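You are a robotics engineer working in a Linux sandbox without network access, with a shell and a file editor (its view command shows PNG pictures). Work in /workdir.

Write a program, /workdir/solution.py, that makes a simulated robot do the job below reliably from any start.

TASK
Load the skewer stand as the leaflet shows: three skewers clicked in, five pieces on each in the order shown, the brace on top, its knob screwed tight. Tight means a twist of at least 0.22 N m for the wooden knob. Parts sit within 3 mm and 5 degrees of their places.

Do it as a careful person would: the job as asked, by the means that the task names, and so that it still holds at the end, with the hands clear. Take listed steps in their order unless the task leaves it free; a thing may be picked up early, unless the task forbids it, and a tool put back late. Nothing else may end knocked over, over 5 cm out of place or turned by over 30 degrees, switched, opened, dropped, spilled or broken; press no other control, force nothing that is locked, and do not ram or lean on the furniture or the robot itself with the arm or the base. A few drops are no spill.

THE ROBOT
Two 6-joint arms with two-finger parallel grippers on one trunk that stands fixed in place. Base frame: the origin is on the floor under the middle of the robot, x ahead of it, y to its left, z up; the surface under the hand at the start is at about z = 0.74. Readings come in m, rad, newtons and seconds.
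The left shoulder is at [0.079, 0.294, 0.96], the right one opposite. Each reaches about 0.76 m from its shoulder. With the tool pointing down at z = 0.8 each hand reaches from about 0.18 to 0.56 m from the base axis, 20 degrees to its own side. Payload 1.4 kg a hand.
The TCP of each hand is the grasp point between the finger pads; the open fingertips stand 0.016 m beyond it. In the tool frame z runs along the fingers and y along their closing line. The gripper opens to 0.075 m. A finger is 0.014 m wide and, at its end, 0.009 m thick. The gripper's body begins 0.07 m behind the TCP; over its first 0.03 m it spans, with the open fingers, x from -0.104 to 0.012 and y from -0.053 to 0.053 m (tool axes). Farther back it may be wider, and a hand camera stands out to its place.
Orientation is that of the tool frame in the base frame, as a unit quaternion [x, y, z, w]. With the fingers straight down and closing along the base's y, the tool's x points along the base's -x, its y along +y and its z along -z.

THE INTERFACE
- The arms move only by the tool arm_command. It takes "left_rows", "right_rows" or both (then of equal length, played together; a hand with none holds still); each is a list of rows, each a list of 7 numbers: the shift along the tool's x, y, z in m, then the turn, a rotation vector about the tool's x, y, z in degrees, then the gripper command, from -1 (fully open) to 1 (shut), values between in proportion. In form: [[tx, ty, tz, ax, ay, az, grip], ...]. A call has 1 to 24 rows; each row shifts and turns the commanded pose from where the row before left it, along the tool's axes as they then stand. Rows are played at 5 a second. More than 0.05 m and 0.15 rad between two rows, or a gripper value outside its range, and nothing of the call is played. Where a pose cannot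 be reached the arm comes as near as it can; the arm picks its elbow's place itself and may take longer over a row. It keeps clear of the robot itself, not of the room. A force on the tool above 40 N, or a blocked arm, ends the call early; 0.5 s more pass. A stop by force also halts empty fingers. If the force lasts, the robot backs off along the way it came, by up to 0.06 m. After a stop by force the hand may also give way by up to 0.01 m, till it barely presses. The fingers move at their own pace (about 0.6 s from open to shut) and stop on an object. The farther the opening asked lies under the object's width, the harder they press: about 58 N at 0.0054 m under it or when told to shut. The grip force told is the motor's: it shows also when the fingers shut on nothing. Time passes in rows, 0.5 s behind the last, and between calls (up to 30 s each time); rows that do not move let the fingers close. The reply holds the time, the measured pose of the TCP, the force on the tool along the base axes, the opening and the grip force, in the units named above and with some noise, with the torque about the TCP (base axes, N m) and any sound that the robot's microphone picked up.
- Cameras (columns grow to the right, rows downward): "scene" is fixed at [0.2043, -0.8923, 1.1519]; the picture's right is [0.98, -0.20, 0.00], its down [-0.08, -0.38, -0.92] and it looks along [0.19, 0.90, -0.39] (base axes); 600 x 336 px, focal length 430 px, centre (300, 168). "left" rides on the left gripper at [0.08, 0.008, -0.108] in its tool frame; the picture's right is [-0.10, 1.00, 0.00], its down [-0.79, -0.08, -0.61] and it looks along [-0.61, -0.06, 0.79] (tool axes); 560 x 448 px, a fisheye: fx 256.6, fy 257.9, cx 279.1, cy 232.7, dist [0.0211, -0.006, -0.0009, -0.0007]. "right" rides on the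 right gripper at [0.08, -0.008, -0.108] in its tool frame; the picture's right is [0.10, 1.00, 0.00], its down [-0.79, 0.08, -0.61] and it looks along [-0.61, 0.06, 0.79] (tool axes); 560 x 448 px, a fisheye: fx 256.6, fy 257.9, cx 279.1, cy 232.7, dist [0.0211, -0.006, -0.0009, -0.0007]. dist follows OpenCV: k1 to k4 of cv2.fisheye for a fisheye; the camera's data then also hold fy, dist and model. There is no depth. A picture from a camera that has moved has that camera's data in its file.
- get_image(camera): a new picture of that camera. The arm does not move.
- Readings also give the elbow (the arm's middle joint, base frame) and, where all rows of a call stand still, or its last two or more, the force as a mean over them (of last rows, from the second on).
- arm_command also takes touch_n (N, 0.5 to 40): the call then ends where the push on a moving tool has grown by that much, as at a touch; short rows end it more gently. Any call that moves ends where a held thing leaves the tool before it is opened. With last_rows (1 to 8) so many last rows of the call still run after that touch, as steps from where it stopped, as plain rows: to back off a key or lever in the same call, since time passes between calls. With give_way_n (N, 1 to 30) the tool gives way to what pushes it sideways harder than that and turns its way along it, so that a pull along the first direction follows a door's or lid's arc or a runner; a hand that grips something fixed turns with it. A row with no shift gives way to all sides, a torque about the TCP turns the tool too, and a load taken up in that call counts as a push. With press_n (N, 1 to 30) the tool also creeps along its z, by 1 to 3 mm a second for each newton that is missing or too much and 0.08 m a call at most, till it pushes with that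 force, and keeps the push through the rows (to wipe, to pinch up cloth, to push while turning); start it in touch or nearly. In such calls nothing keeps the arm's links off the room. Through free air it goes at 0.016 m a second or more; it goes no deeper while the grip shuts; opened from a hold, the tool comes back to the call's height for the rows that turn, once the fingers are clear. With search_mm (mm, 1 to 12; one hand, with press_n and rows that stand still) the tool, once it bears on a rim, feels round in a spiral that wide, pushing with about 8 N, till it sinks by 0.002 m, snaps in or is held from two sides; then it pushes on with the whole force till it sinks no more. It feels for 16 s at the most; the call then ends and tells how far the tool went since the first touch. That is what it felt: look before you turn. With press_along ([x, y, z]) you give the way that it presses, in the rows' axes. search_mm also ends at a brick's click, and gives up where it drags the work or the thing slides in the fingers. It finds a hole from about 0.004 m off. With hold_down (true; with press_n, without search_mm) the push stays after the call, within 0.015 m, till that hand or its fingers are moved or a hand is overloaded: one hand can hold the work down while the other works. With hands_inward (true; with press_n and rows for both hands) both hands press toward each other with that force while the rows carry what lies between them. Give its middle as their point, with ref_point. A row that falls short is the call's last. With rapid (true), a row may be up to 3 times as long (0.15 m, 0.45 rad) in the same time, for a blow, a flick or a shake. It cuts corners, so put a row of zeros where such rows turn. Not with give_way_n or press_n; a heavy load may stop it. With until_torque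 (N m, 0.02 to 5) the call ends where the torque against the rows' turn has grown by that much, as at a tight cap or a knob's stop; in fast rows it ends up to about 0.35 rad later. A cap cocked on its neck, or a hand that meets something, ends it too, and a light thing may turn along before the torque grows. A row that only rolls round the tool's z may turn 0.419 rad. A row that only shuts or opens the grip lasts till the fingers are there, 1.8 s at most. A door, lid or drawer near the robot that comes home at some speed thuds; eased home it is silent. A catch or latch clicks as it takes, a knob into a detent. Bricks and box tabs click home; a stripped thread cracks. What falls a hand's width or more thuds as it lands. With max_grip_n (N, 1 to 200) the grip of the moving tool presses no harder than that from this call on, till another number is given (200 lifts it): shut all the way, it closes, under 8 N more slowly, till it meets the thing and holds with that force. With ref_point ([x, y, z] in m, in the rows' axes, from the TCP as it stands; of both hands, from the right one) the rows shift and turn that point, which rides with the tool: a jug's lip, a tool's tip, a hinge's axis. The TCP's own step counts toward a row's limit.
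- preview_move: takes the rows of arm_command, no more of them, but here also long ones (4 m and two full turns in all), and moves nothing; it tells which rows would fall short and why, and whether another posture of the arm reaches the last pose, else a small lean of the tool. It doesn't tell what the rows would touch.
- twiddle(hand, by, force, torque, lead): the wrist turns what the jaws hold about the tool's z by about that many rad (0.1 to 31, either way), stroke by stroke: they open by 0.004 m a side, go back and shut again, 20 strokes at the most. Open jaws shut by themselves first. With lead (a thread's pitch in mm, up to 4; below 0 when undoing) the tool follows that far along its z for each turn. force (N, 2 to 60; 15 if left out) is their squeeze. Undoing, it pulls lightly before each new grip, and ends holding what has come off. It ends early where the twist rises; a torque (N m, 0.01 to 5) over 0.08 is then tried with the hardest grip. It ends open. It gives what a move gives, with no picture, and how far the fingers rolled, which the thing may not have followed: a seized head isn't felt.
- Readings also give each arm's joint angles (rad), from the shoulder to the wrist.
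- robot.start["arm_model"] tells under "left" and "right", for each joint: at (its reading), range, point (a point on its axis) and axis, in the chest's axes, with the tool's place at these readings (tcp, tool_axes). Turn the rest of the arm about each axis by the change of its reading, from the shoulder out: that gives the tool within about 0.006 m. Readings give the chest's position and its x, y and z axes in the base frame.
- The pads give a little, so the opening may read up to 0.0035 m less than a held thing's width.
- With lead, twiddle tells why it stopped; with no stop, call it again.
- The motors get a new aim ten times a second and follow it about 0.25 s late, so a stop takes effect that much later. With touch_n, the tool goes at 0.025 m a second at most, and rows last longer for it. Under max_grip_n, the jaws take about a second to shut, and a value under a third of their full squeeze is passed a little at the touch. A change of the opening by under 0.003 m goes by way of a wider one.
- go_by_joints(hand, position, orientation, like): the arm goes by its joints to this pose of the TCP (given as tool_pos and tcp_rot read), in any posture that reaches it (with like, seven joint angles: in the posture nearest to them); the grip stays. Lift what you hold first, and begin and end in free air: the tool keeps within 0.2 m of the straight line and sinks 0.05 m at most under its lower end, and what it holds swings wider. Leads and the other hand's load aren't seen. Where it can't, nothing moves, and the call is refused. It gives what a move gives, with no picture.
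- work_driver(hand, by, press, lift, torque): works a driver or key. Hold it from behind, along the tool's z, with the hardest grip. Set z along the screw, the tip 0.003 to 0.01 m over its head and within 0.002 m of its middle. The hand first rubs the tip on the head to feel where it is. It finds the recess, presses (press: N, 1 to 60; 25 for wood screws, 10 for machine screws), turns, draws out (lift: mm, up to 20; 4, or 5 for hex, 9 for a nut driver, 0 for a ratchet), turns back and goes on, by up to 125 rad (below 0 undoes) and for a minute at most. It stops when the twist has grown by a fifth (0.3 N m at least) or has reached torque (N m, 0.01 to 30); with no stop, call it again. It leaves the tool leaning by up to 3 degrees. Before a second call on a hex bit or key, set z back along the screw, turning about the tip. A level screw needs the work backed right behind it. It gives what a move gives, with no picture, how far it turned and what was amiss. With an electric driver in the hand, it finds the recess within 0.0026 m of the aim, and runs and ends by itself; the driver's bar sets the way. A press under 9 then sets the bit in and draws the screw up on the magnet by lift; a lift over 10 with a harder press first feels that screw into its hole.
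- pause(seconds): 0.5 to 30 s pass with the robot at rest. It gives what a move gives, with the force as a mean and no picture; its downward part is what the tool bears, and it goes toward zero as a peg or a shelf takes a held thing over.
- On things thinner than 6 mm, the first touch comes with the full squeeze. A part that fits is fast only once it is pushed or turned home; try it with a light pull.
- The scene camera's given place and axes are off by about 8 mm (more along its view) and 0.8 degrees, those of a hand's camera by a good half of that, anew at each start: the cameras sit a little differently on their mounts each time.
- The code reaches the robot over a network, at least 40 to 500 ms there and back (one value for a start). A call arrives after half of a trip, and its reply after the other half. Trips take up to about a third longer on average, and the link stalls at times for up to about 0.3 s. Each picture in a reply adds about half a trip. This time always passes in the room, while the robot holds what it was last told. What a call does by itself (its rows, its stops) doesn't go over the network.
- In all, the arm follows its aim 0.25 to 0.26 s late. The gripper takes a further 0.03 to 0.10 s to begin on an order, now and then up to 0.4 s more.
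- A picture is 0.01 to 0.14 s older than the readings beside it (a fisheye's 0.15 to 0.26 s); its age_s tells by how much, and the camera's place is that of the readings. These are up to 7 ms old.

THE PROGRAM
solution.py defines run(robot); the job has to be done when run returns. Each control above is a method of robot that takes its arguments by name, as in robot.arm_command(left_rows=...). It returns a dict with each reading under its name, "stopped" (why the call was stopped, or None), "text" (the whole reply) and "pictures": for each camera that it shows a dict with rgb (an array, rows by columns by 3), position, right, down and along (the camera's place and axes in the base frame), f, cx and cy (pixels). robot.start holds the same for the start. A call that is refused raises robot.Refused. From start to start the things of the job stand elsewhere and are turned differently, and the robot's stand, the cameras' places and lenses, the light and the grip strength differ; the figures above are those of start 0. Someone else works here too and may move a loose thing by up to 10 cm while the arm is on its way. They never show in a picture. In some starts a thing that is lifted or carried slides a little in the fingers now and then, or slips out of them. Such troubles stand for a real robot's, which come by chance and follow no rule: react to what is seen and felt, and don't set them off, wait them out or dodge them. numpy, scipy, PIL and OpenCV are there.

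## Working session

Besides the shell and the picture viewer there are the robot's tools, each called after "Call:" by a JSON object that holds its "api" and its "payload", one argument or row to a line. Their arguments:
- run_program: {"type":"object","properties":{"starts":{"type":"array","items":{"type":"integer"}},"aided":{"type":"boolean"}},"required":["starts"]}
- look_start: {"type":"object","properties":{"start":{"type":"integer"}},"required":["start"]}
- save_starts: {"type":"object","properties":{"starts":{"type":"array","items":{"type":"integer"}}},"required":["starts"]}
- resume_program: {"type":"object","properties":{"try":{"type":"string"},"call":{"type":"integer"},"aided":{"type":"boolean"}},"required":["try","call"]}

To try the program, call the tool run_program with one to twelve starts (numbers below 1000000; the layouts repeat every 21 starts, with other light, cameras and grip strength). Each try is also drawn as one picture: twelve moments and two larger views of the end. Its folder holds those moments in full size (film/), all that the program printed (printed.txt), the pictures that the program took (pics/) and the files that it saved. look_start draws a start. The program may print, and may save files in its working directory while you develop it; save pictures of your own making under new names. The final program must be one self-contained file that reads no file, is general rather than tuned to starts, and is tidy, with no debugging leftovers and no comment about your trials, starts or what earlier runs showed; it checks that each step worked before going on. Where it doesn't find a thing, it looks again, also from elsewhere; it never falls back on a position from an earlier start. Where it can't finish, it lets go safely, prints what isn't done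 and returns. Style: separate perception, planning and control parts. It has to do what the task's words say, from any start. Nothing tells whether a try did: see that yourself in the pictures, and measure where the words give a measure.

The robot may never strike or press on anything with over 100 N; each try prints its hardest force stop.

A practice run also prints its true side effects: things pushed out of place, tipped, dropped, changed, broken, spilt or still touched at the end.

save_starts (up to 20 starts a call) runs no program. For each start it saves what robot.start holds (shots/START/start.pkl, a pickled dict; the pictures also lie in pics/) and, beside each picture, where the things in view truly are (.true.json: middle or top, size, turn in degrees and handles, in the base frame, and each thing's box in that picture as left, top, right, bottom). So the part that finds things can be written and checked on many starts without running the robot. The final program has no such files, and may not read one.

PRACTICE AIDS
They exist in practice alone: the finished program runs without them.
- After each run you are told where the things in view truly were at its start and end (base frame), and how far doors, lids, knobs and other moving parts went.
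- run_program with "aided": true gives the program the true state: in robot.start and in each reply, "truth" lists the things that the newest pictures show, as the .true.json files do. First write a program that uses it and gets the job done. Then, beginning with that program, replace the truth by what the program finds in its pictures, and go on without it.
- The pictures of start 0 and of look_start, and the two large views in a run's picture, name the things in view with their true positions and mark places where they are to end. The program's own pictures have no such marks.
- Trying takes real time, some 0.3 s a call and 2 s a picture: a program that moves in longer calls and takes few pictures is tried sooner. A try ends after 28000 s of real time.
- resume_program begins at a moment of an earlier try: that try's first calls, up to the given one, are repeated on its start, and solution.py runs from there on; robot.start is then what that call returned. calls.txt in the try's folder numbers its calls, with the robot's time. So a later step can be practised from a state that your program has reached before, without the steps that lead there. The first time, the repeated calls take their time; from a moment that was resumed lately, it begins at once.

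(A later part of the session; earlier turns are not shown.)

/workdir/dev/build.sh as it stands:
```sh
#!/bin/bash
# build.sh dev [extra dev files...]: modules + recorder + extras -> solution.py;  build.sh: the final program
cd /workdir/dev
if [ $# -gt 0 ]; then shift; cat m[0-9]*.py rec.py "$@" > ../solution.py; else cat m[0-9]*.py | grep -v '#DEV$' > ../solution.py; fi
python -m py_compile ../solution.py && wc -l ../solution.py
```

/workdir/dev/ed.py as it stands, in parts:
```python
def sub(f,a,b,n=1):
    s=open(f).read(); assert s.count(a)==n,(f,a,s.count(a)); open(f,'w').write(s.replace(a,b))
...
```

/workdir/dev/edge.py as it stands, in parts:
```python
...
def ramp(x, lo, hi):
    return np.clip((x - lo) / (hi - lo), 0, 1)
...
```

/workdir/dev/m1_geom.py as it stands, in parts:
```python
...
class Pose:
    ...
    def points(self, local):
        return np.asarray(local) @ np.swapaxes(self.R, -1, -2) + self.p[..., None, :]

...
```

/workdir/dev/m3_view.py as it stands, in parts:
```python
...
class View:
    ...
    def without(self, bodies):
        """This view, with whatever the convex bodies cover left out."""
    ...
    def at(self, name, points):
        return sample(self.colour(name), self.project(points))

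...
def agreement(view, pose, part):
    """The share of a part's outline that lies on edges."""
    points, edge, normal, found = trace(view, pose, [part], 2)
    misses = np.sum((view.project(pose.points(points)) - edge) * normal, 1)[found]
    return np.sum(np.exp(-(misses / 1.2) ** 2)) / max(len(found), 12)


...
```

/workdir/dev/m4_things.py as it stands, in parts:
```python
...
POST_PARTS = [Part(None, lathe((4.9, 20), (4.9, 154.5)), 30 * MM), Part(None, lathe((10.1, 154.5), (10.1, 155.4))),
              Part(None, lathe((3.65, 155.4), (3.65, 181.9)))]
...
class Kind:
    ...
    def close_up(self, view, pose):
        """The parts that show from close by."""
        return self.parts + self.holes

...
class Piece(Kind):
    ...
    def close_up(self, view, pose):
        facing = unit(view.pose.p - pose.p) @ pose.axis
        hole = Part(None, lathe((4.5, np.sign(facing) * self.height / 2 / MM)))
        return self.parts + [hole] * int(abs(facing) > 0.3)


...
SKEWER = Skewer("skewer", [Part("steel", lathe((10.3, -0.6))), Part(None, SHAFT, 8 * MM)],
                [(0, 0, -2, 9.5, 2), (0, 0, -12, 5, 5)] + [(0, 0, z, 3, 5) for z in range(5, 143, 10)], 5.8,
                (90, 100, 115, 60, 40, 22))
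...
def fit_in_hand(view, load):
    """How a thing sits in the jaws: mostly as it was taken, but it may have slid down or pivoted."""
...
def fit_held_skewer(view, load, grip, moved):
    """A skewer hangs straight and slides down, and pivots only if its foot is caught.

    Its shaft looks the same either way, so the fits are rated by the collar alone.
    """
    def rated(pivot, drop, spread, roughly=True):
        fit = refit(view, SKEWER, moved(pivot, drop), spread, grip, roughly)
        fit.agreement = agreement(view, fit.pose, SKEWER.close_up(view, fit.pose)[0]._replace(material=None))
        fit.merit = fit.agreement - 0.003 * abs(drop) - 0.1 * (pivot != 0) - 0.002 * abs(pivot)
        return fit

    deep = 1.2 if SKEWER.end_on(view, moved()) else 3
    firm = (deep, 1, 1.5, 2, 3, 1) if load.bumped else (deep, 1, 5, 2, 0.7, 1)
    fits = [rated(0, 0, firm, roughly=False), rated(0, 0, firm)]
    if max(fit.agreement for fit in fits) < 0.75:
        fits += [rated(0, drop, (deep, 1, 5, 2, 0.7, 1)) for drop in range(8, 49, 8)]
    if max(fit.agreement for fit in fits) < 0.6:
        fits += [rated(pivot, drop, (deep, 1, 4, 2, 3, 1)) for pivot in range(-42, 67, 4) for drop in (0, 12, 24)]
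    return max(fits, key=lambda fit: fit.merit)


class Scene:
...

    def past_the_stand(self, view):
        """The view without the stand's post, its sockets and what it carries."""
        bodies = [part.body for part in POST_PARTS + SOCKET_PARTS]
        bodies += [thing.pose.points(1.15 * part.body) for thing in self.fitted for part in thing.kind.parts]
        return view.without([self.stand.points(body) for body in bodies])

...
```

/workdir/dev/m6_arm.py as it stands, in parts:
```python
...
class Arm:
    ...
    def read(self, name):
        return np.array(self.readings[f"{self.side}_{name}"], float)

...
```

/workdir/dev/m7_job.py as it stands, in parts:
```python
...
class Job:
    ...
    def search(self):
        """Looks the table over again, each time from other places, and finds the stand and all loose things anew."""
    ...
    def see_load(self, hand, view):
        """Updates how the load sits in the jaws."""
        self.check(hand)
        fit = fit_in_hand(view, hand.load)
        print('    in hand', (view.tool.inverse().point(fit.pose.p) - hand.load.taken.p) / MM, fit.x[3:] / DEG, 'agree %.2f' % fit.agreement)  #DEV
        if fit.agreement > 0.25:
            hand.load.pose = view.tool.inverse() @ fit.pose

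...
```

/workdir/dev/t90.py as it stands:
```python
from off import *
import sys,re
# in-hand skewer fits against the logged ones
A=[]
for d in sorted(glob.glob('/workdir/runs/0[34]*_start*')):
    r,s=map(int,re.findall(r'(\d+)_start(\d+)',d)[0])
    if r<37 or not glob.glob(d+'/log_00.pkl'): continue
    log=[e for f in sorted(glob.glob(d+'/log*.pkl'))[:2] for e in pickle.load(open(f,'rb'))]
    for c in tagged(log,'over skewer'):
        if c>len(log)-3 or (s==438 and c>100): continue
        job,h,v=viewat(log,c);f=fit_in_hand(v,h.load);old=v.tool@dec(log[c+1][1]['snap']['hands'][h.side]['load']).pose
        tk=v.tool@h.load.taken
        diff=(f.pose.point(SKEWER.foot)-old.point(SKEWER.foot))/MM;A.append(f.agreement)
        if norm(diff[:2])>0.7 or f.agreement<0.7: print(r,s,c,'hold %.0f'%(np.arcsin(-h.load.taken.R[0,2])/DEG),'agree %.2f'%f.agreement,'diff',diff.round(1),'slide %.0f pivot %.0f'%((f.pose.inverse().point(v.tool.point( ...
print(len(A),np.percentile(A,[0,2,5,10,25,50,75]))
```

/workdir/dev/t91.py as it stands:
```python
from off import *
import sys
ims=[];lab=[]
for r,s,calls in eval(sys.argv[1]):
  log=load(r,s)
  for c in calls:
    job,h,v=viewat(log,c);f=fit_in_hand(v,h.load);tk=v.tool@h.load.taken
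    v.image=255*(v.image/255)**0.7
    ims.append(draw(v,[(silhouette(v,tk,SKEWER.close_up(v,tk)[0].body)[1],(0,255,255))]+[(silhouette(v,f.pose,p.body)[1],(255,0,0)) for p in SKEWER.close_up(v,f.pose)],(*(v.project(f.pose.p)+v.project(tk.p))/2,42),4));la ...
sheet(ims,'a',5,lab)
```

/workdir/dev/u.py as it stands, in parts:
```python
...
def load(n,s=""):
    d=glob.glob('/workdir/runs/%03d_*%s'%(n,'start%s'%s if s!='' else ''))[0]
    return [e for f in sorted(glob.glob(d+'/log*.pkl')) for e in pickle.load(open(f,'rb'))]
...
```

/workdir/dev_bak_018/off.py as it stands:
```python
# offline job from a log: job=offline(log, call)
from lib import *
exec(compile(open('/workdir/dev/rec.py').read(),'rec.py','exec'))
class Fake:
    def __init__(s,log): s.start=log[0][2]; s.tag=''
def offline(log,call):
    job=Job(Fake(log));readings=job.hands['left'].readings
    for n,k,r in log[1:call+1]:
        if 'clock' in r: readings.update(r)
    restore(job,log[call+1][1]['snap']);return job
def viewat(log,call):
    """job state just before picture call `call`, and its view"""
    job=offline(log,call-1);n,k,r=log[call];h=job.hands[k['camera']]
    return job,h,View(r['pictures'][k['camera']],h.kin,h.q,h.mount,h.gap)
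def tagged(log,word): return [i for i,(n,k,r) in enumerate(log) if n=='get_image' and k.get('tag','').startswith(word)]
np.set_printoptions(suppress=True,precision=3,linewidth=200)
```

```bash
cd /workdir/dev; cat > _e.py <<'EOF'
from ed import *
sub('m4_things.py','''        fit.agreement = agreement(view, fit.pose, SKEWER.close_up(view, fit.pose)[0]._replace(material=None))
''','''        collar = SKEWER.close_up(view, fit.pose)[0]._replace(material=None)
        brassy = view.at("brass", fit.pose.points(0.7 * collar.body)).mean()
        fit.agreement = agreement(view, fit.pose, collar) * ramp(brassy, 0.6, 0.3)
''')
sub('m4_things.py','''    Its shaft looks the same either way, so the fits are rated by the collar alone.
''','''    Its shaft looks the same either way, so the fits are rated by the collar alone, which a brass socket resembles.
''')
sub('m4_things.py','''    def past_the_stand(self, view):
''','''    def past_the_post(self, view, at):
        """The view without the stand's post, if at lies behind that."""
        behind = (view.pose.p - at)[:2] @ (self.stand.p - at)[:2] > 0
        return view.without([self.stand.points(part.body * [1.25, 1.25, 1]) for part in POST_PARTS] if behind else [])

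    def past_the_stand(self, view):
''')
sub('m7_job.py','''        fit = fit_in_hand(view, hand.load)
''','''        fit = fit_in_hand(self.scene.past_the_post(view, hand.foot) if hand.load.kind is SKEWER else view, hand.load)
''')
EOF
python3 _e.py; ./build.sh dev; sed -i 's/job,h,v=viewat(log,c);f=fit_in_hand(v,h.load)/job,h,v=viewat(log,c);f=fit_in_hand(job.scene.past_the_post(v,h.foot),h.load)/' t90.py t91.py; cat lib.py | head -30; time python3 t90.py
```

```text
2529 ../solution.py
import glob as _g
for _f in sorted(_g.glob('/workdir/dev/m[0-9]*.py')): exec(compile(open(_f).read(),_f,'exec'))
from u import *
import time
np.set_printoptions(suppress=True,precision=3,linewidth=200)
def setup(log):
    st=log[0][2];K={s:Kinematics(st['arm_model'][s],np.array(st['chest position'])) for s in ('left','right')};M={}
    for s in K:
        M[s]=Pose(st[s+'_tool_pos'],Rotation.from_quat(st[s+'_tcp_rot']).as_matrix()).inverse()@camera_pose(st['pictures'][s])
    return K,M
def mkview(p,K,M):
    s=p['side'];q=np.array(p['state'][s+'_joint angles'])[K[s].joints]
    v=View(p,K[s],q,M[s],p['state'][s+'_finger_gap']);v.side=s;v.tag=p.get('tag');v.truth=p.get('truth');return v
def draw(view, items, crop=None, k=2):
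    im = cv2.resize(view.image.astype(np.uint8), None, fx=k, fy=k, interpolation=cv2.INTER_CUBIC)
    for uv, col in items:
        for u in np.atleast_2d(uv):
            if np.all(np.abs(u)<5000): cv2.circle(im, (int((u[0] + .5) * k), int((u[1] + .5) * k)), 1 if k>1 else 0, col, -1)
    if crop is not None:
        x, y, r = [int(c * k) for c in crop]; im = cv2.getRectSubPix(im, (2 * r, 2 * r), (x, y))
    else: im=im[:350*k]
    return im
def overlay(v,pose,parts,reach=2):
    P,e,n,ok=trace(v,pose,parts,reach)
    return [(v.project(pose.points(P)),(0,255,255)),(e[ok],(255,0,0))]
def calibrated(log,n=99):
    K,M=setup(log);P=pics(log)
    for sd in K:
        V=[mkview(p,K,M) for p in P[:n] if p['side']==sd and p['state'][sd+'_finger_gap']>0.07]
        if V: M[sd]=fit_mount(V[:6])
37 223 76 hold 10 agree 0.90 diff [-0.9 -1.9  3.9] slide 6 pivot 0
37 223 92 hold 9 agree 0.88 diff [-0.6 -1.1  2.1] slide -0 pivot 0
37 226 54 hold 11 agree 0.87 diff [-0.8 -1.4  2.5] slide 0 pivot 0
37 227 89 hold 26 agree 0.98 diff [ 0.5  0.9 -1.5] slide 1 pivot 0
39 219 34 hold 25 agree 0.93 diff [ 0.6  0.4 -1.1] slide 1 pivot 1
39 219 47 hold 25 agree 0.87 diff [ 0.9  0.6 -1.3] slide 1 pivot 11
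39 219 54 hold 36 agree 0.58 diff [-21.2 -10.9  -5. ] slide 4 pivot 12
39 219 61 hold 36 agree 0.59 diff [ 4.4  2.8 -1.9] slide 4 pivot 12
39 219 70 hold 49 agree 0.59 diff [1.  0.6 1.4] slide 1 pivot 12
39 219 73 hold 49 agree 0.62 diff [ 16.3   9.5 -11.3] slide 13 pivot 1
40 303 57 hold 24 agree 0.90 diff [-0.8 -0.9  1.5] slide -1 pivot 1
40 303 59 hold 24 agree 0.92 diff [-0.5 -0.6  1.1] slide -1 pivot 1
40 304 80 hold 21 agree 0.65 diff [ 12.2   7.6 -16.6] slide 16 pivot 1
40 304 83 hold 21 agree 0.73 diff [  0.3   0.7 -15.1] slide 15 pivot 1
40 304 87 hold 21 agree 0.73 diff [ -8.2  -4.  -16.4] slide 15 pivot 1
40 304 91 hold 21 agree 0.69 diff [ 10.2   6.4 -18.4] slide 15 pivot 1
40 304 97 hold 21 agree 0.69 diff [  3.7   2.3 -14. ] slide 15 pivot 1
41 422 53 hold 27 agree 0.89 diff [-1.9 -1.3  2.4] slide -2 pivot 0
41 432 78 hold 18 agree 0.92 diff [ 0.5  0.7 -1.3] slide -0 pivot 0
41 438 36 hold 19 agree 0.90 diff [ 11.6   3.3 -19.3] slide 22 pivot 1
41 438 44 hold 19 agree 0.89 diff [ 12.    4.  -17.4] slide 24 pivot 12
41 438 53 hold 19 agree 0.71 diff [-12.2  -4.9 -25.6] slide 23 pivot 40
41 438 61 hold 19 agree 0.37 diff [54.3 21.5 12.6] slide -3 pivot 2
41 438 69 hold 19 agree 0.44 diff [  4.9 -13.2 -62.4] slide 54 pivot 2
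41 438 88 hold 4 agree 0.29 diff [ 0.  -1.2 -6.5] slide 6 pivot 0
41 438 95 hold 4 agree 0.28 diff [ -3.5  -4.3 -20.1] slide 20 pivot 1
198 [0.28  0.575 0.688 0.848 0.883 0.913 0.932]
real	0m27.246s
user	0m27.102s
sys	0m0.232s
```

```bash
cd /workdir/dev; python3 t91.py "[(39,219,[47,54,61,70,73]),(41,422,[53,76]),(41,437,[81]),(41,438,[36,44,53,61,69,88,95])]"
```

```text
(no output)
```

View /workdir/v/a.png

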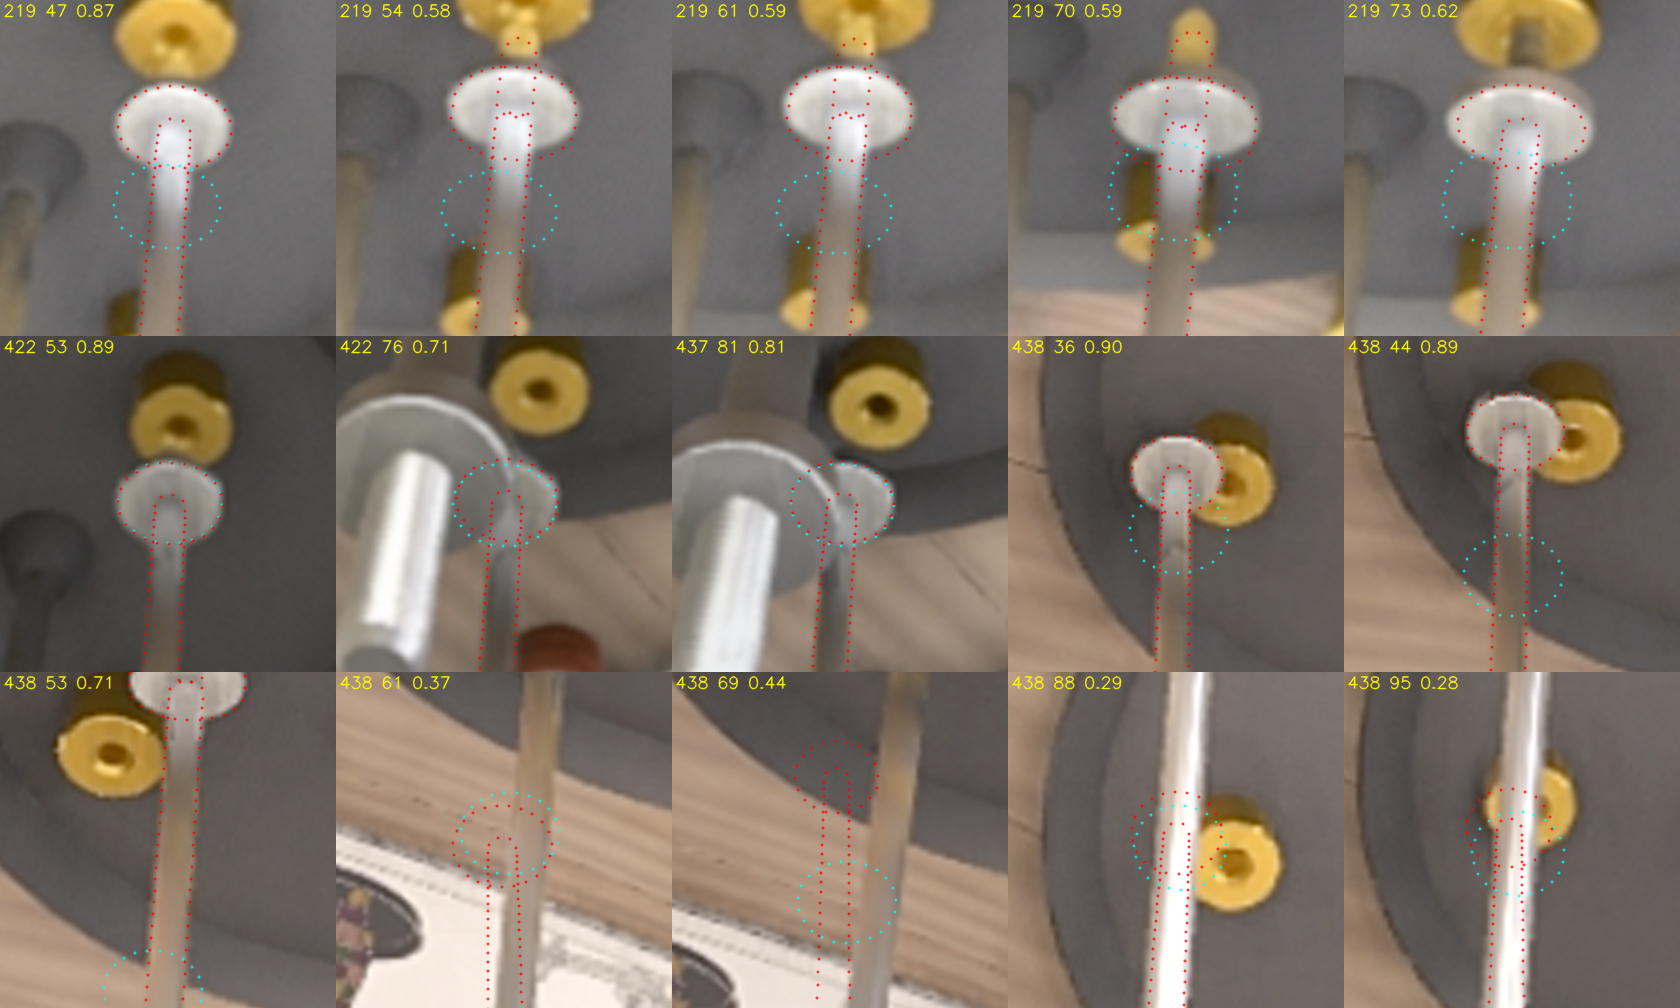

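```bash
cd /workdir/dev; cat > _a.py <<'EOF'
import glob,re
rows=[]
for d in sorted(glob.glob('/workdir/runs/03[3-9]_start*')+glob.glob('/workdir/runs/04*_start*')):
    try: L=open(d+'/printed.txt').read().splitlines()
    except: continue
    kind=None
    for i,l in enumerate(L):
        m=re.match(r'\[\d+ \d+s\] (\w+)',l)
        if m: kind=m.group(1)
        if kind=='skewer' and l.startswith('    dipped'):
            nxt=[]
            for x in L[i+1:]:
                if x.startswith(('    lowered','    >')): nxt.append(x.strip())
                else: break
            ok=any('snap' in x or 'click' in x for x in nxt)
            rows.append((float(l.split()[1]),ok,d[-12:],l.strip(),[x for x in nxt if x.startswith('low')]))
rows.sort()
print(len(rows),sum(r[1] for r in rows))
for r in rows:
    if not r[1] or r[0]<3.2: print(r[1],r[2],r[3],'|',' | '.join(x[8:60] for x in r[4]))
import numpy as np
print(np.percentile([r[0] for r in rows if r[1]],[0,2,5,10,50,90,100]))
print('final off',np.percentile([np.hypot(*map(float,re.search(r'off \[(.*?)\]',r[4][-1]).group(1).split())) for r in rows if r[1]],[50,90,95,99,100]))
EOF
python3 _a.py
```

```text
176 113
False 037_start222 dipped -2.9 off [2.84 1.35] F [0.  0.3 4.4] | -2.0 of 28.0 off [8.88 5.16] F [-1.5 -0.1 12.8] gap  | -3.0 of 28.0 off [9.81 6.49] F [-1.2 -1.1 10.9] gap 
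False 039_start219 dipped -2.7 off [2.75 2.22] F [-2.5 -2.3  7.8] | -0.6 of 28.0 off [24.84 15.74] F [-2.4 -0.9  9.7] ga | -2.8 of 28.0 off [27.97 18.48] F [-1.4 -1.7  8.1] ga
False 039_start219 dipped -2.7 off [3.8  0.68] F [-0.2 -0.5  7. ] | -1.2 of 28.0 off [8.98 3.32] F [-1.7 -1.1 14.7] gap  | -1.3 of 28.0 off [10.46  3.22] F [-3.  -1.4 14.1] ga
False 039_start210 dipped -2.6 off [3.42 1.15] F [0.7 0.6 9.6] | -1.6 of 28.0 off [2.46 3.16] F [-1.2 -0.5 18.5] gap  | -0.0 of 28.0 off [3.22 1.01] F [-2.  -1.2 24.8] gap  | 1.7 of 28.0 off [0.48 1.73] F [-2.3 -2.3 28.7] gap 4 | -0.9 of 28.0 off [3.61 1.29] F [-0.9 -0.1 16.8] gap 
False 041_start436 dipped -1.9 off [3.64 1.53] F [ 0.6 -0.7  7.2] | -0.3 of 28.0 off [3.27 2.25] F [-1.1 -1.4 16.3] gap  | 0.2 of 28.0 off [4.3 0.9] F [-2.3 -0.8 22.5] gap 4.5
False 039_start219 dipped -1.8 off [2.75 1.28] F [-0.2  0.   6.8] | -0.7 of 28.0 off [20.6  13.95] F [-1.1 -0.6 12.5] ga | -3.1 of 28.0 off [21.59 14.1 ] F [-1.8 -1.8  9.6] ga
False 040_start301 dipped -1.8 off [3.27 2.5 ] F [-0.9 -0.1  8.1] | -1.4 of 28.0 off [25.04 14.36] F [-1.7 -0.7 14.4] ga | -3.8 of 28.0 off [25.89 15.4 ] F [-2.4 -0.6 14.8] ga
False 039_start219 dipped -1.4 off [5.63 4.2 ] F [-0.8 -1.4  4.5] | 0.1 of 28.0 off [26.77 16.6 ] F [ 0.  -0.9  5.7] gap | -3.4 of 28.0 off [29.42 19.58] F [2.5 0.6 3.4] gap 4
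True 039_start223 dipped -1.4 off [3.07 1.32] F [-0.2  0.1  9.2] | -1.8 of 28.0 off [-0.8  -1.26] F [-0.6 -0.1 -0.4] ga | 13.1 of 28.0 off [-0.23  1.95] F [-0.3  0.7 -1.1] ga
False 040_start300 dipped -1.2 off [5.81 2.94] F [0.1 0.  4.8] | 0.4 of 28.0 off [6.05 2.79] F [ 0.5 -0.9 10.8] gap 4 | -0.2 of 28.0 off [6.06 2.84] F [-0.5  0.1 10.3] gap 
False 040_start304 dipped -1.2 off [4.78 1.98] F [0.1 0.1 6.8] | -0.0 of 28.0 off [4.18 2.91] F [-2.6 -1.5 14.1] gap  | -0.5 of 28.0 off [17.88  8.83] F [-1.8 -2.  15. ] ga
True 040_start302 dipped -1.2 off [4.16 3.16] F [0.  0.3 6.2] | -0.9 of 28.0 off [0.49 1.31] F [-0.3 -0.3 -0.2] gap  | 14.4 of 28.0 off [1.28 1.4 ] F [-0.3  1.6 -0.9] gap 
False 040_start304 dipped -1.1 off [4.07 1.29] F [0.2 1.  5.3] | 0.0 of 28.0 off [3.93 2.12] F [-1.4 -0.3 13.2] gap 4 | 0.5 of 28.0 off [5.01 2.38] F [-3.4 -1.1 18.9] gap 4
False 039_start229 dipped -1.0 off [4.33 0.64] F [-0.8 -1.1  4.6] | -0.9 of 28.0 off [10.24  4.94] F [-2.5 -0.5 13.7] ga | -1.9 of 28.0 off [12.02  3.13] F [-2.  -1.6 10.8] ga
False 040_start304 dipped -0.9 off [4.52 1.73] F [-0.6 -0.9  3.6] | 0.4 of 28.0 off [3.95 2.01] F [-2.7 -1.2 13.4] gap 4 | 0.3 of 28.0 off [8.89 3.41] F [-2.2 -2.  18.6] gap 4
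False 033_start213 dipped -0.6 off [4.53 0.64] F [-1.2 -0.2  4.6] | 0.9 of 28.0 off [3.32 2.1 ] F [-1.2 -1.5 14.2] gap 5 | 2.2 of 28.0 off [4.   1.92] F [-1.7 -0.6 19.5] gap 5
False 040_start300 dipped -0.5 off [2.65 1.99] F [-0.6  1.1  6.6] | 0.8 of 28.0 off [3.18 2.19] F [-2.2 -0.1 19. ] gap 4 | 0.6 of 28.0 off [3.69 2.68] F [-1.7 -0.7 19.8] gap 4
True 041_start438 dipped -0.2 off [ 0.35 -1.09] F [-0.8  0.2  2.5] | 15.9 of 28.0 off [1.98 1.95] F [-2.1 -0.6  4. ] gap 
True 040_start303 dipped -0.0 off [-1.47 -0.82] F [-3.1 -1.5  6.7] | 1.0 of 28.0 off [5.4  3.66] F [-0.7 -0.2 12.6] gap 4 | 15.0 of 28.0 off [7.82 5.44] F [1.2 1.  4.6] gap 4.5
True 040_start304 dipped 0.0 off [1.82 0.55] F [ 0.1  0.  -0.1] | 14.5 of 28.0 off [0.38 0.26] F [0.5 0.5 8.3] gap 4.6
True 040_start304 dipped 0.4 off [2.03 0.94] F [-0.4  0.6  0.8] | 15.5 of 28.0 off [1.72 3.  ] F [-0.8 -1.   6.1] gap 
False 041_start438 dipped 0.7 off [-0.74  1.06] F [-0.6 -0.2  2.6] | 1.4 of 28.0 off [14.28  3.28] F [-1.4 -0.8  5.6] gap | 1.5 of 28.0 off [26.65  4.5 ] F [0.3 0.7 5.7] gap 4.
True 037_start226 dipped 0.8 off [-1.4  -0.12] F [1.5 0.8 6.5] | 17.3 of 28.0 off [0.52 1.15] F [-0.1 -0.2  7.9] gap 
True 041_start438 dipped 1.0 off [1.02 0.29] F [-1.6 -1.1  3. ] | 15.7 of 28.0 off [10.39  0.19] F [ 0.9 -0.2  0.3] ga
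False 041_start438 dipped 1.3 off [2.67 1.74] F [-0.9  0.2  0. ] | 22.6 of 28.0 off [1.17 0.7 ] F [-0.6 -1.5  0.2] gap  | 29.1 of 28.0 off [-2.2  -1.92] F [0.5 0.  0.1] gap 4 | 30.3 of 28.0 off [-1.83 -2.8 ] F [-0.8 -2.  -0.5] ga
True 041_start424 dipped 1.3 off [0.18 1.79] F [0.3 0.2 0.5] | 14.0 of 28.0 off [1.28 0.43] F [-1.9 -1.2  9.9] gap 
True 039_start219 dipped 1.4 off [3.25 4.16] F [ 0.6 -0.3  0.9] | 16.5 of 28.0 off [6.58 4.55] F [-6.3 -2.6  7.1] gap 
True 034_start221 dipped 1.7 off [ 0.13 -0.32] F [0.5 1.3 0.9] | 14.7 of 28.0 off [-0.25  0.29] F [-0.4  0.3  9.1] ga
True 037_start228 dipped 1.8 off [1.44 0.05] F [-0.2 -0.5  0.4] | 14.2 of 28.0 off [1.94 1.84] F [-0.4  0.9  9.2] gap 
False 037_start223 dipped 1.9 off [-0.29 -0.45] F [1.1 0.8 6. ] | 1.4 of 28.0 off [-3.82 -4.7 ] F [-0.2 -0.6 -1.3] gap | 1.6 of 28.0 off [-4.62 -4.44] F [0.3 0.5 0.5] gap 4.
False 041_start438 dipped 1.9 off [-0.24 -0.37] F [-0.1  0.1  0.3] | 23.8 of 28.0 off [0.65 0.64] F [1.  1.1 0.1] gap 4.7 | 28.4 of 28.0 off [ 0.07 -0.02] F [0.7 0.6 0.3] gap 4 | 27.7 of 28.0 off [-0.97 -1.22] F [-0.1 -0.4 -0.4] ga
False 041_start438 dipped 1.9 off [2.38 1.45] F [ 0.1 -0.8  0.9] | 27.1 of 28.0 off [-0.32 -0.28] F [ 0.7  0.2 -0.1] ga | 29.0 of 28.0 off [ 0.56 -0.18] F [-1.3 -1.  -0.9] ga | 28.3 of 28.0 off [-1.9  -0.36] F [ 1.1  0.  -0.9] ga
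True 040_start302 dipped 2.1 off [-0.68 -0.66] F [-0.6  0.3  0.3] | 14.8 of 28.0 off [-0.07  0.17] F [ 0.2 -0.7  6.6] ga
True 040_start303 dipped 2.2 off [ 1.   -1.14] F [0.6 0.4 1.1] | 14.1 of 28.0 off [0.99 0.02] F [-1.9 -1.1 11.2] gap 
False 041_start438 dipped 2.3 off [ 1.06 -0.23] F [-0.9  0.7 -0.2] | 23.9 of 28.0 off [1.46 0.92] F [ 0.3 -0.2  0.4] gap  | 27.3 of 28.0 off [-0.68 -0.56] F [1. 1. 0.] gap 4.7 | 25.5 of 28.0 off [ 1.48 -0.14] F [-0.6 -0.3  0.3] ga
False 037_start223 dipped 2.4 off [-1.33 -0.92] F [0.  0.1 6.1] | 1.7 of 28.0 off [-4.85 -3.93] F [ 0.5  0.4 -0.6] gap | 1.8 of 28.0 off [-5.88 -4.9 ] F [-0.5 -0.9  0.5] gap
False 041_start438 dipped 2.4 off [-1.13 -0.85] F [-0.4  0.1 -0.5] | 24.7 of 28.0 off [-0.92 -0.57] F [-0.1 -1.2  0.2] ga | 28.1 of 28.0 off [-1.17 -0.74] F [-0.2 -0.8 -0.2] ga | 27.3 of 28.0 off [-1.2  -1.38] F [-2.3 -0.4 -0.4] ga
False 041_start438 dipped 2.4 off [-1.15 -1.51] F [-0.3  0.6 -0.3] | 24.6 of 28.0 off [0.52 0.02] F [-0.4  0.6  0.3] gap  | 29.6 of 28.0 off [-1.17 -0.96] F [-0.2  0.  -0.3] ga | 27.3 of 28.0 off [-0.56 -0.96] F [-1.2 -1.5 -0.4] ga
True 033_start218 dipped 2.4 off [ 1.39 -0.53] F [-1.8  0.5  0.9] | 15.9 of 28.0 off [0.12 1.16] F [ 1.5 -0.3  8.9] gap 
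False 041_start438 dipped 2.5 off [ 1.59 -0.25] F [0.3 0.  0.1] | 26.2 of 28.0 off [0.45 0.39] F [0.6 0.3 0. ] gap 4.7 | 28.4 of 28.0 off [-0.31 -0.89] F [-0.3 -0.7  0.7] ga | 28.4 of 28.0 off [-1.06 -1.03] F [-0.9 -0.9 -0.6] ga
False 041_start438 dipped 2.5 off [0.35 0.85] F [ 0.  -0.3  0.1] | 24.8 of 28.0 off [-0.08  0.38] F [ 2.1  0.5 -0.9] ga | 28.7 of 28.0 off [-1.17 -0.86] F [-0.7 -0.6  0.5] ga | 29.9 of 28.0 off [-2.33 -1.59] F [-0.5 -1.8 -0.6] ga
False 041_start438 dipped 2.5 off [0.44 0.94] F [-0.9  0.2 -0.4] | 24.5 of 28.0 off [ 0.43 -1.  ] F [-0.8  0.   0.1] ga | 28.1 of 28.0 off [-1.28 -1.25] F [0.5 0.2 0.4] gap 4 | 31.2 of 28.0 off [-2.2  -2.53] F [-1.3 -0.5 -1.2] ga | 29.6 of 28.0 off [-2.63 -1.21] F [-1.2 -0.9 -0.9] ga
True 034_start220 dipped 2.5 off [-0.32  0.58] F [-0.4  0.2 -0.7] | 13.9 of 28.0 off [0.78 0.06] F [-1.1  0.1  8.8] gap 
False 041_start438 dipped 2.6 off [0.29 0.28] F [ 0.7 -0.5 -0.3] | 22.4 of 28.0 off [0.9  0.92] F [ 0.8 -0.3 -0.1] gap  | 28.6 of 28.0 off [-1.24 -1.23] F [0.  0.2 0.4] gap 4 | 29.1 of 28.0 off [-0.75 -0.77] F [ 0.  -1.3  0.4] ga
False 041_start438 dipped 2.6 off [1.87 0.81] F [-0.1  0.2 -0.1] | 23.4 of 28.0 off [1.25 0.76] F [0.1 0.  0.6] gap 4.7 | 28.3 of 28.0 off [-0.03 -0.68] F [ 0.9 -0.3 -1. ] ga | 28.3 of 28.0 off [-1.37 -1.01] F [ 0.1 -1.3 -0.3] ga
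True 040_start305 dipped 2.6 off [1.46 1.18] F [-0.2  0.   0.7] | 16.5 of 28.0 off [0.54 0.67] F [2.3 2.1 9.6] gap 5.1
True 041_start437 dipped 2.6 off [2.25 0.68] F [ 0.7  0.3 -0.4] | 16.8 of 28.0 off [2.67 0.85] F [1.6 0.9 9. ] gap 4.7
True /034_start46 dipped 2.7 off [0.34 0.18] F [ 0.2 -0.4  1.4] | 16.5 of 28.0 off [2.35 0.15] F [-0.4  1.1  8.2] gap 
True 040_start309 dipped 2.8 off [0.63 0.23] F [-0.1 -0.7  0.5] | 14.4 of 28.0 off [1.8  0.15] F [ 2.6 -0.4  9.5] gap 
False 041_start438 dipped 2.9 off [-0.19 -0.82] F [ 0.6 -0.2 -0.9] | 25.6 of 28.0 off [-0.1   0.44] F [ 0.4  0.4 -0.4] ga | 28.2 of 28.0 off [-0.69 -1.36] F [ 0.2 -0.5 -0.2] ga | 27.5 of 28.0 off [-1.29 -0.84] F [-0.6 -1.7 -0.7] ga
False 041_start438 dipped 2.9 off [-0.43  0.2 ] F [ 0.2 -0.8  0.2] | 24.6 of 28.0 off [-0.73  0.68] F [-0.2  0.3 -0.9] ga | 27.7 of 28.0 off [-0.29  0.3 ] F [0.7 0.5 0.6] gap 4 | 27.7 of 28.0 off [-1.13  0.24] F [ 0.5  0.4 -1.2] ga
False 041_start438 dipped 2.9 off [-0.79  0.01] F [-0.2  0.1  0.5] | 25.0 of 28.0 off [-0.66  0.11] F [-0.4  1.1 -0.6] ga | 28.7 of 28.0 off [-0.09 -1.58] F [-0.1  0.6  0.3] ga | 31.4 of 28.0 off [-3.12 -1.03] F [-1.1 -0.7  0.3] ga | 29.3 of 28.0 off [-0.62 -2.09] F [-2.3 -1.4 -0.5] ga
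True 040_start300 dipped 2.9 off [0.04 0.72] F [ 0.4 -0.5 -0.6] | 14.9 of 28.0 off [ 1.35 -0.02] F [2.9 1.6 7.6] gap 4
False 041_start438 dipped 3.0 off [-0.    0.22] F [-0.8 -0.2 -0.1] | 25.3 of 28.0 off [-1.2   0.91] F [ 0.4 -0.5  0.4] ga | 27.9 of 28.0 off [-0.94 -0.46] F [-0.1 -0.3  0.8] ga | 28.7 of 28.0 off [-2.21 -1.29] F [-0.4 -1.5  0.1] ga
False 041_start438 dipped 3.0 off [-0.56 -0.37] F [0.3 0.7 0.5] | 24.5 of 28.0 off [-0.03  1.02] F [-0.3  0.4  1.1] ga | 30.7 of 28.0 off [-1.58 -1.41] F [ 0.4  0.5 -1.3] ga | 27.4 of 28.0 off [-0.34  0.37] F [-0.3 -0.5 -0.5] ga
True 040_start303 dipped 3.0 off [ 1.38 -0.01] F [ 0.3 -0.9  0.5] | 15.2 of 28.0 off [1.16 0.59] F [-1.2  0.4 10.5] gap 
False 041_start438 dipped 3.2 off [-0.48  0.75] F [-0.4  0.6  1. ] | 25.6 of 28.0 off [0.82 0.07] F [ 0.  -0.1  1. ] gap  | 29.4 of 28.0 off [-0.69 -0.92] F [ 0.7  0.4 -0.6] ga | 26.0 of 28.0 off [0.52 0.85] F [-0.2 -0.2  0.3] gap 
False 041_start438 dipped 3.3 off [-0.93  0.67] F [-0.9 -0.9  0.1] | 25.8 of 28.0 off [-0.76 -0.67] F [ 1.1  0.8 -0.1] ga | 28.2 of 28.0 off [0.03 0.19] F [-1.5 -0.5 -0.2] gap  | 27.0 of 28.0 off [0.54 0.52] F [-1.1  0.2 -2. ] gap 
False 041_start438 dipped 3.4 off [ 0.05 -0.2 ] F [ 0.4 -0.4 -0.3] | 25.2 of 28.0 off [ 0.1  -0.15] F [ 0.3  1.4 -1. ] ga | 28.3 of 28.0 off [0.61 0.31] F [-0.9 -0.6  0.4] gap  | 29.2 of 28.0 off [-1.82 -1.92] F [ 1.   1.3 -0.8] ga
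False 041_start438 dipped 3.4 off [-0.21  2.56] F [ 0.6  0.8 -0.2] | 25.1 of 28.0 off [-1.22 -0.61] F [-0.5  0.9  0.8] ga | 26.9 of 28.0 off [-1.44 -0.04] F [-1.  -0.8  1. ] ga | 27.6 of 28.0 off [-1.5  -1.07] F [-2.4 -0.8  0.3] ga
False 041_start438 dipped 3.4 off [-0.87 -1.36] F [-0.2 -0.1 -0.2] | 25.4 of 28.0 off [-1.12  1.13] F [ 0.7  1.  -0.3] ga | 28.7 of 28.0 off [-0.88 -1.37] F [-1.2  0.   0.7] ga | 29.4 of 28.0 off [-2.74  0.03] F [-1.4 -0.4 -2.2] ga
False 041_start438 dipped 3.4 off [-2.04 -1.37] F [ 0.4 -0.1 -0.1] | 26.2 of 28.0 off [-2.32 -0.56] F [-0.1  0.4  0.9] ga | 28.4 of 28.0 off [ 0.75 -0.31] F [-1.9 -0.9 -0.3] ga | 29.0 of 28.0 off [-2.31  0.29] F [ 1.2  0.4 -1. ] ga
False 041_start438 dipped 3.7 off [ 0.23 -0.35] F [-1.   0.  -0.3] | 28.7 of 28.0 off [-0.58  0.08] F [ 0.7 -0.3 -0.1] ga | 25.8 of 28.0 off [0.67 0.03] F [-2.4 -2.2 -0.6] gap 
False 041_start438 dipped 3.7 off [-0.76  0.69] F [0.6 0.4 0.2] | 26.0 of 28.0 off [-0.18  0.53] F [-1.1  1.  -0.7] ga | 28.2 of 28.0 off [-0.66 -0.89] F [ 0.1 -0.7  0. ] ga | 27.1 of 28.0 off [-1.93 -1.85] F [-0.7 -0.2 -0.9] ga
False 041_start438 dipped 3.7 off [0.56 0.69] F [0.1 1.2 0. ] | 24.6 of 28.0 off [0.6  0.75] F [ 0.4  0.1 -0.2] gap  | 28.0 of 28.0 off [-0.58 -0.28] F [ 0.2  1.  -1.4] ga | 28.7 of 28.0 off [-1.44 -1.04] F [-1.3 -0.4 -0.9] ga
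False 041_start438 dipped 3.9 off [ 0.25 -0.02] F [0.1 0.2 0.2] | 26.0 of 28.0 off [0.91 1.41] F [-0.3  0.7 -0.1] gap  | 30.8 of 28.0 off [-1.66 -1.88] F [ 0.6  0.7 -0.7] ga | 26.5 of 28.0 off [0.04 0.86] F [-1.6 -0.3  0. ] gap 
False 041_start438 dipped 4.0 off [ 1.32 -0.47] F [0.1 0.6 0.8] | 25.5 of 28.0 off [0.68 0.05] F [ 0.1 -0.1 -0.3] gap  | 27.2 of 28.0 off [-0.66 -0.11] F [-0.6  0.5  0. ] ga | 25.9 of 28.0 off [3.95 2.06] F [-2.6 -1.7 -1. ] gap 
False 041_start438 dipped 4.0 off [-0.29 -0.2 ] F [ 0.   0.1 -0.5] | 24.8 of 28.0 off [0.27 1.7 ] F [-0.3  0.4  0.8] gap  | 27.6 of 28.0 off [-0.01 -1.08] F [ 0.6  0.9 -0.2] ga | 26.0 of 28.0 off [-0.71  0.59] F [-0.3 -0.8 -1. ] ga
False 041_start438 dipped 4.1 off [-0.25  0.87] F [ 0.6  0.3 -0.8] | 27.3 of 28.0 off [-0.26 -0.54] F [0.  1.  0.2] gap 4 | 28.1 of 28.0 off [-0.09  0.4 ] F [-1.  -1.2 -1.5] ga
False 041_start438 dipped 4.1 off [-0.67 -0.8 ] F [-0.5 -0.1 -0.5] | 24.5 of 28.0 off [-0.06 -0.25] F [ 0.2 -0.2  0.7] ga | 29.1 of 28.0 off [-0.61 -0.74] F [-0.2  0.6  0.2] ga | 28.7 of 28.0 off [-1.45 -1.52] F [-1.2 -0.5  0. ] ga
False 041_start438 dipped 4.1 off [0.46 0.63] F [ 0.4 -0.8  0.1] | 28.3 of 28.0 off [-1.01 -0.19] F [-0.4 -0.3  0.5] ga | 31.0 of 28.0 off [-2.82 -0.72] F [-1.4 -1.6 -0.5] ga | 28.4 of 28.0 off [1.27 0.13] F [-0.5 -1.9 -0.9] gap 
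False 041_start438 dipped 4.3 off [-0.22 -0.98] F [ 0.3 -0.3  0.6] | 25.0 of 28.0 off [-1.1   0.45] F [-0.4 -0.3  0.2] ga | 28.7 of 28.0 off [-0.22 -1.55] F [ 0.3 -0.3  0.2] ga | 30.2 of 28.0 off [-2.83 -1.17] F [-1.7 -0.8 -0.5] ga
False 041_start438 dipped 4.3 off [2.07 0.7 ] F [ 1.3  0.2 -0.1] | 20.3 of 28.0 off [5.09 9.15] F [1.1 2.  4.6] gap 4.7 | 18.7 of 28.0 off [4.55 9.24] F [0.9 1.5 2.9] gap 4.7
False 041_start438 dipped 4.5 off [-0.51  0.28] F [-0.1 -0.1  0.6] | 27.0 of 28.0 off [-0.72 -0.44] F [-0.5  0.1  0.6] ga | 28.0 of 28.0 off [-0.4   0.38] F [-0.5 -1.  -0.2] ga
False 040_start304 dipped 4.8 off [-0.28 -3.57] F [1.1 0.4 0.6] | 15.2 of 28.0 off [-1.4  -1.69] F [-1.4 -1.7  6.9] ga | 15.9 of 28.0 off [-1.47 -2.29] F [-1.  -0.6 10.1] ga
False 041_start438 dipped 5.3 off [-1.72  0.15] F [-0.5 -1.3  1. ] | 19.5 of 28.0 off [-0.71 -0.9 ] F [-0.6  0.2  3.4] ga | 33.6 of 28.0 off [-9.81 -6.19] F [0.6 0.8 3.6] gap 4 | 28.4 of 28.0 off [-2.45 -1.27] F [-2.2 -0.5 -1.5] ga
False 041_start438 dipped 5.4 off [-1.71 -0.87] F [-1.4 -0.6 -0.5] | 26.8 of 28.0 off [-0.53 -0.08] F [-0.3  0.1  0.1] ga | 27.1 of 28.0 off [-0.7  -0.19] F [-1.2  0.2  1.6] ga
False 041_start438 dipped 5.5 off [ 0.36 -1.69] F [ 0.1  0.  -0.5] | 27.4 of 28.0 off [-1.4  -1.21] F [ 0.3 -1.  -0.5] ga | 29.3 of 28.0 off [-1.61 -2.65] F [-0.2 -1.   0.3] ga | 28.3 of 28.0 off [-0.4   0.57] F [-0.3 -0.6 -0.5] ga
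False 041_start438 dipped 5.9 off [-2.78 -1.36] F [ 0.   0.1 -1.2] | 28.6 of 28.0 off [-1.27 -1.68] F [0.  0.9 0. ] gap 4 | 29.8 of 28.0 off [-2.09 -2.26] F [-2.9 -1.7 -0.9] ga
False 041_start438 dipped 6.0 off [-2.5  -1.36] F [0.4 0.1 0.5] | 27.6 of 28.0 off [-0.9  -0.32] F [0.9 0.8 0.4] gap 4 | 29.6 of 28.0 off [-1.78 -0.89] F [-0.5 -0.2  0. ] ga | 29.4 of 28.0 off [0.25 0.44] F [-1.8 -0.2 -1.5] gap 
False 041_start438 dipped 6.1 off [-0.85 -0.18] F [ 0.5  0.6 -0.4] | 28.8 of 28.0 off [-1.14 -0.4 ] F [-0.7  0.5 -0.1] ga | 28.5 of 28.0 off [-0.34  0.2 ] F [-1.   0.3 -0.5] ga
False 041_start438 dipped 6.5 off [-1.64 -1.27] F [-2.1 -1.1 -0.4] | 25.5 of 28.0 off [0.17 0.41] F [ 0.5  0.3 -0.2] gap  | 28.9 of 28.0 off [-0.6  -0.19] F [ 0.7  0.8 -1.3] ga | 28.9 of 28.0 off [-0.6  -0.19] F [-0.3  0.3 -0.5] ga
False 041_start438 dipped 6.7 off [-1.36 -1.38] F [ 0.5 -0.4  0.7] | 24.6 of 28.0 off [ 0.02 -0.1 ] F [ 0.   0.8 -0.5] ga | 28.2 of 28.0 off [-0.32 -0.41] F [-0.2 -0.1  0.4] ga | 27.3 of 28.0 off [-0.68 -1.29] F [-0.9  0.  -0.8] ga
False 041_start438 dipped 7.5 off [-0.43 -1.75] F [0.5 0.1 0. ] | 29.6 of 28.0 off [-0.31 -0.34] F [0.  0.1 0.7] gap 4 | 27.5 of 28.0 off [ 0.73 -0.39] F [-1.2 -1.5 -0.5] ga
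False 041_start438 dipped 13.4 off [ 7.84 -4.79] F [ 2.1  0.4 -0.8] | 34.6 of 28.0 off [-0.91 -3.65] F [ 0.7  0.8 -1.2] ga | 26.9 of 28.0 off [3.44 0.2 ] F [-2.5 -0.4 -1.2] gap 
[-1.4   -0.152  0.64   1.86   5.3    7.    10.4  ]
final off [ 1.32242202  2.77768482  3.21406283  9.3429329  10.3917371 ]
```

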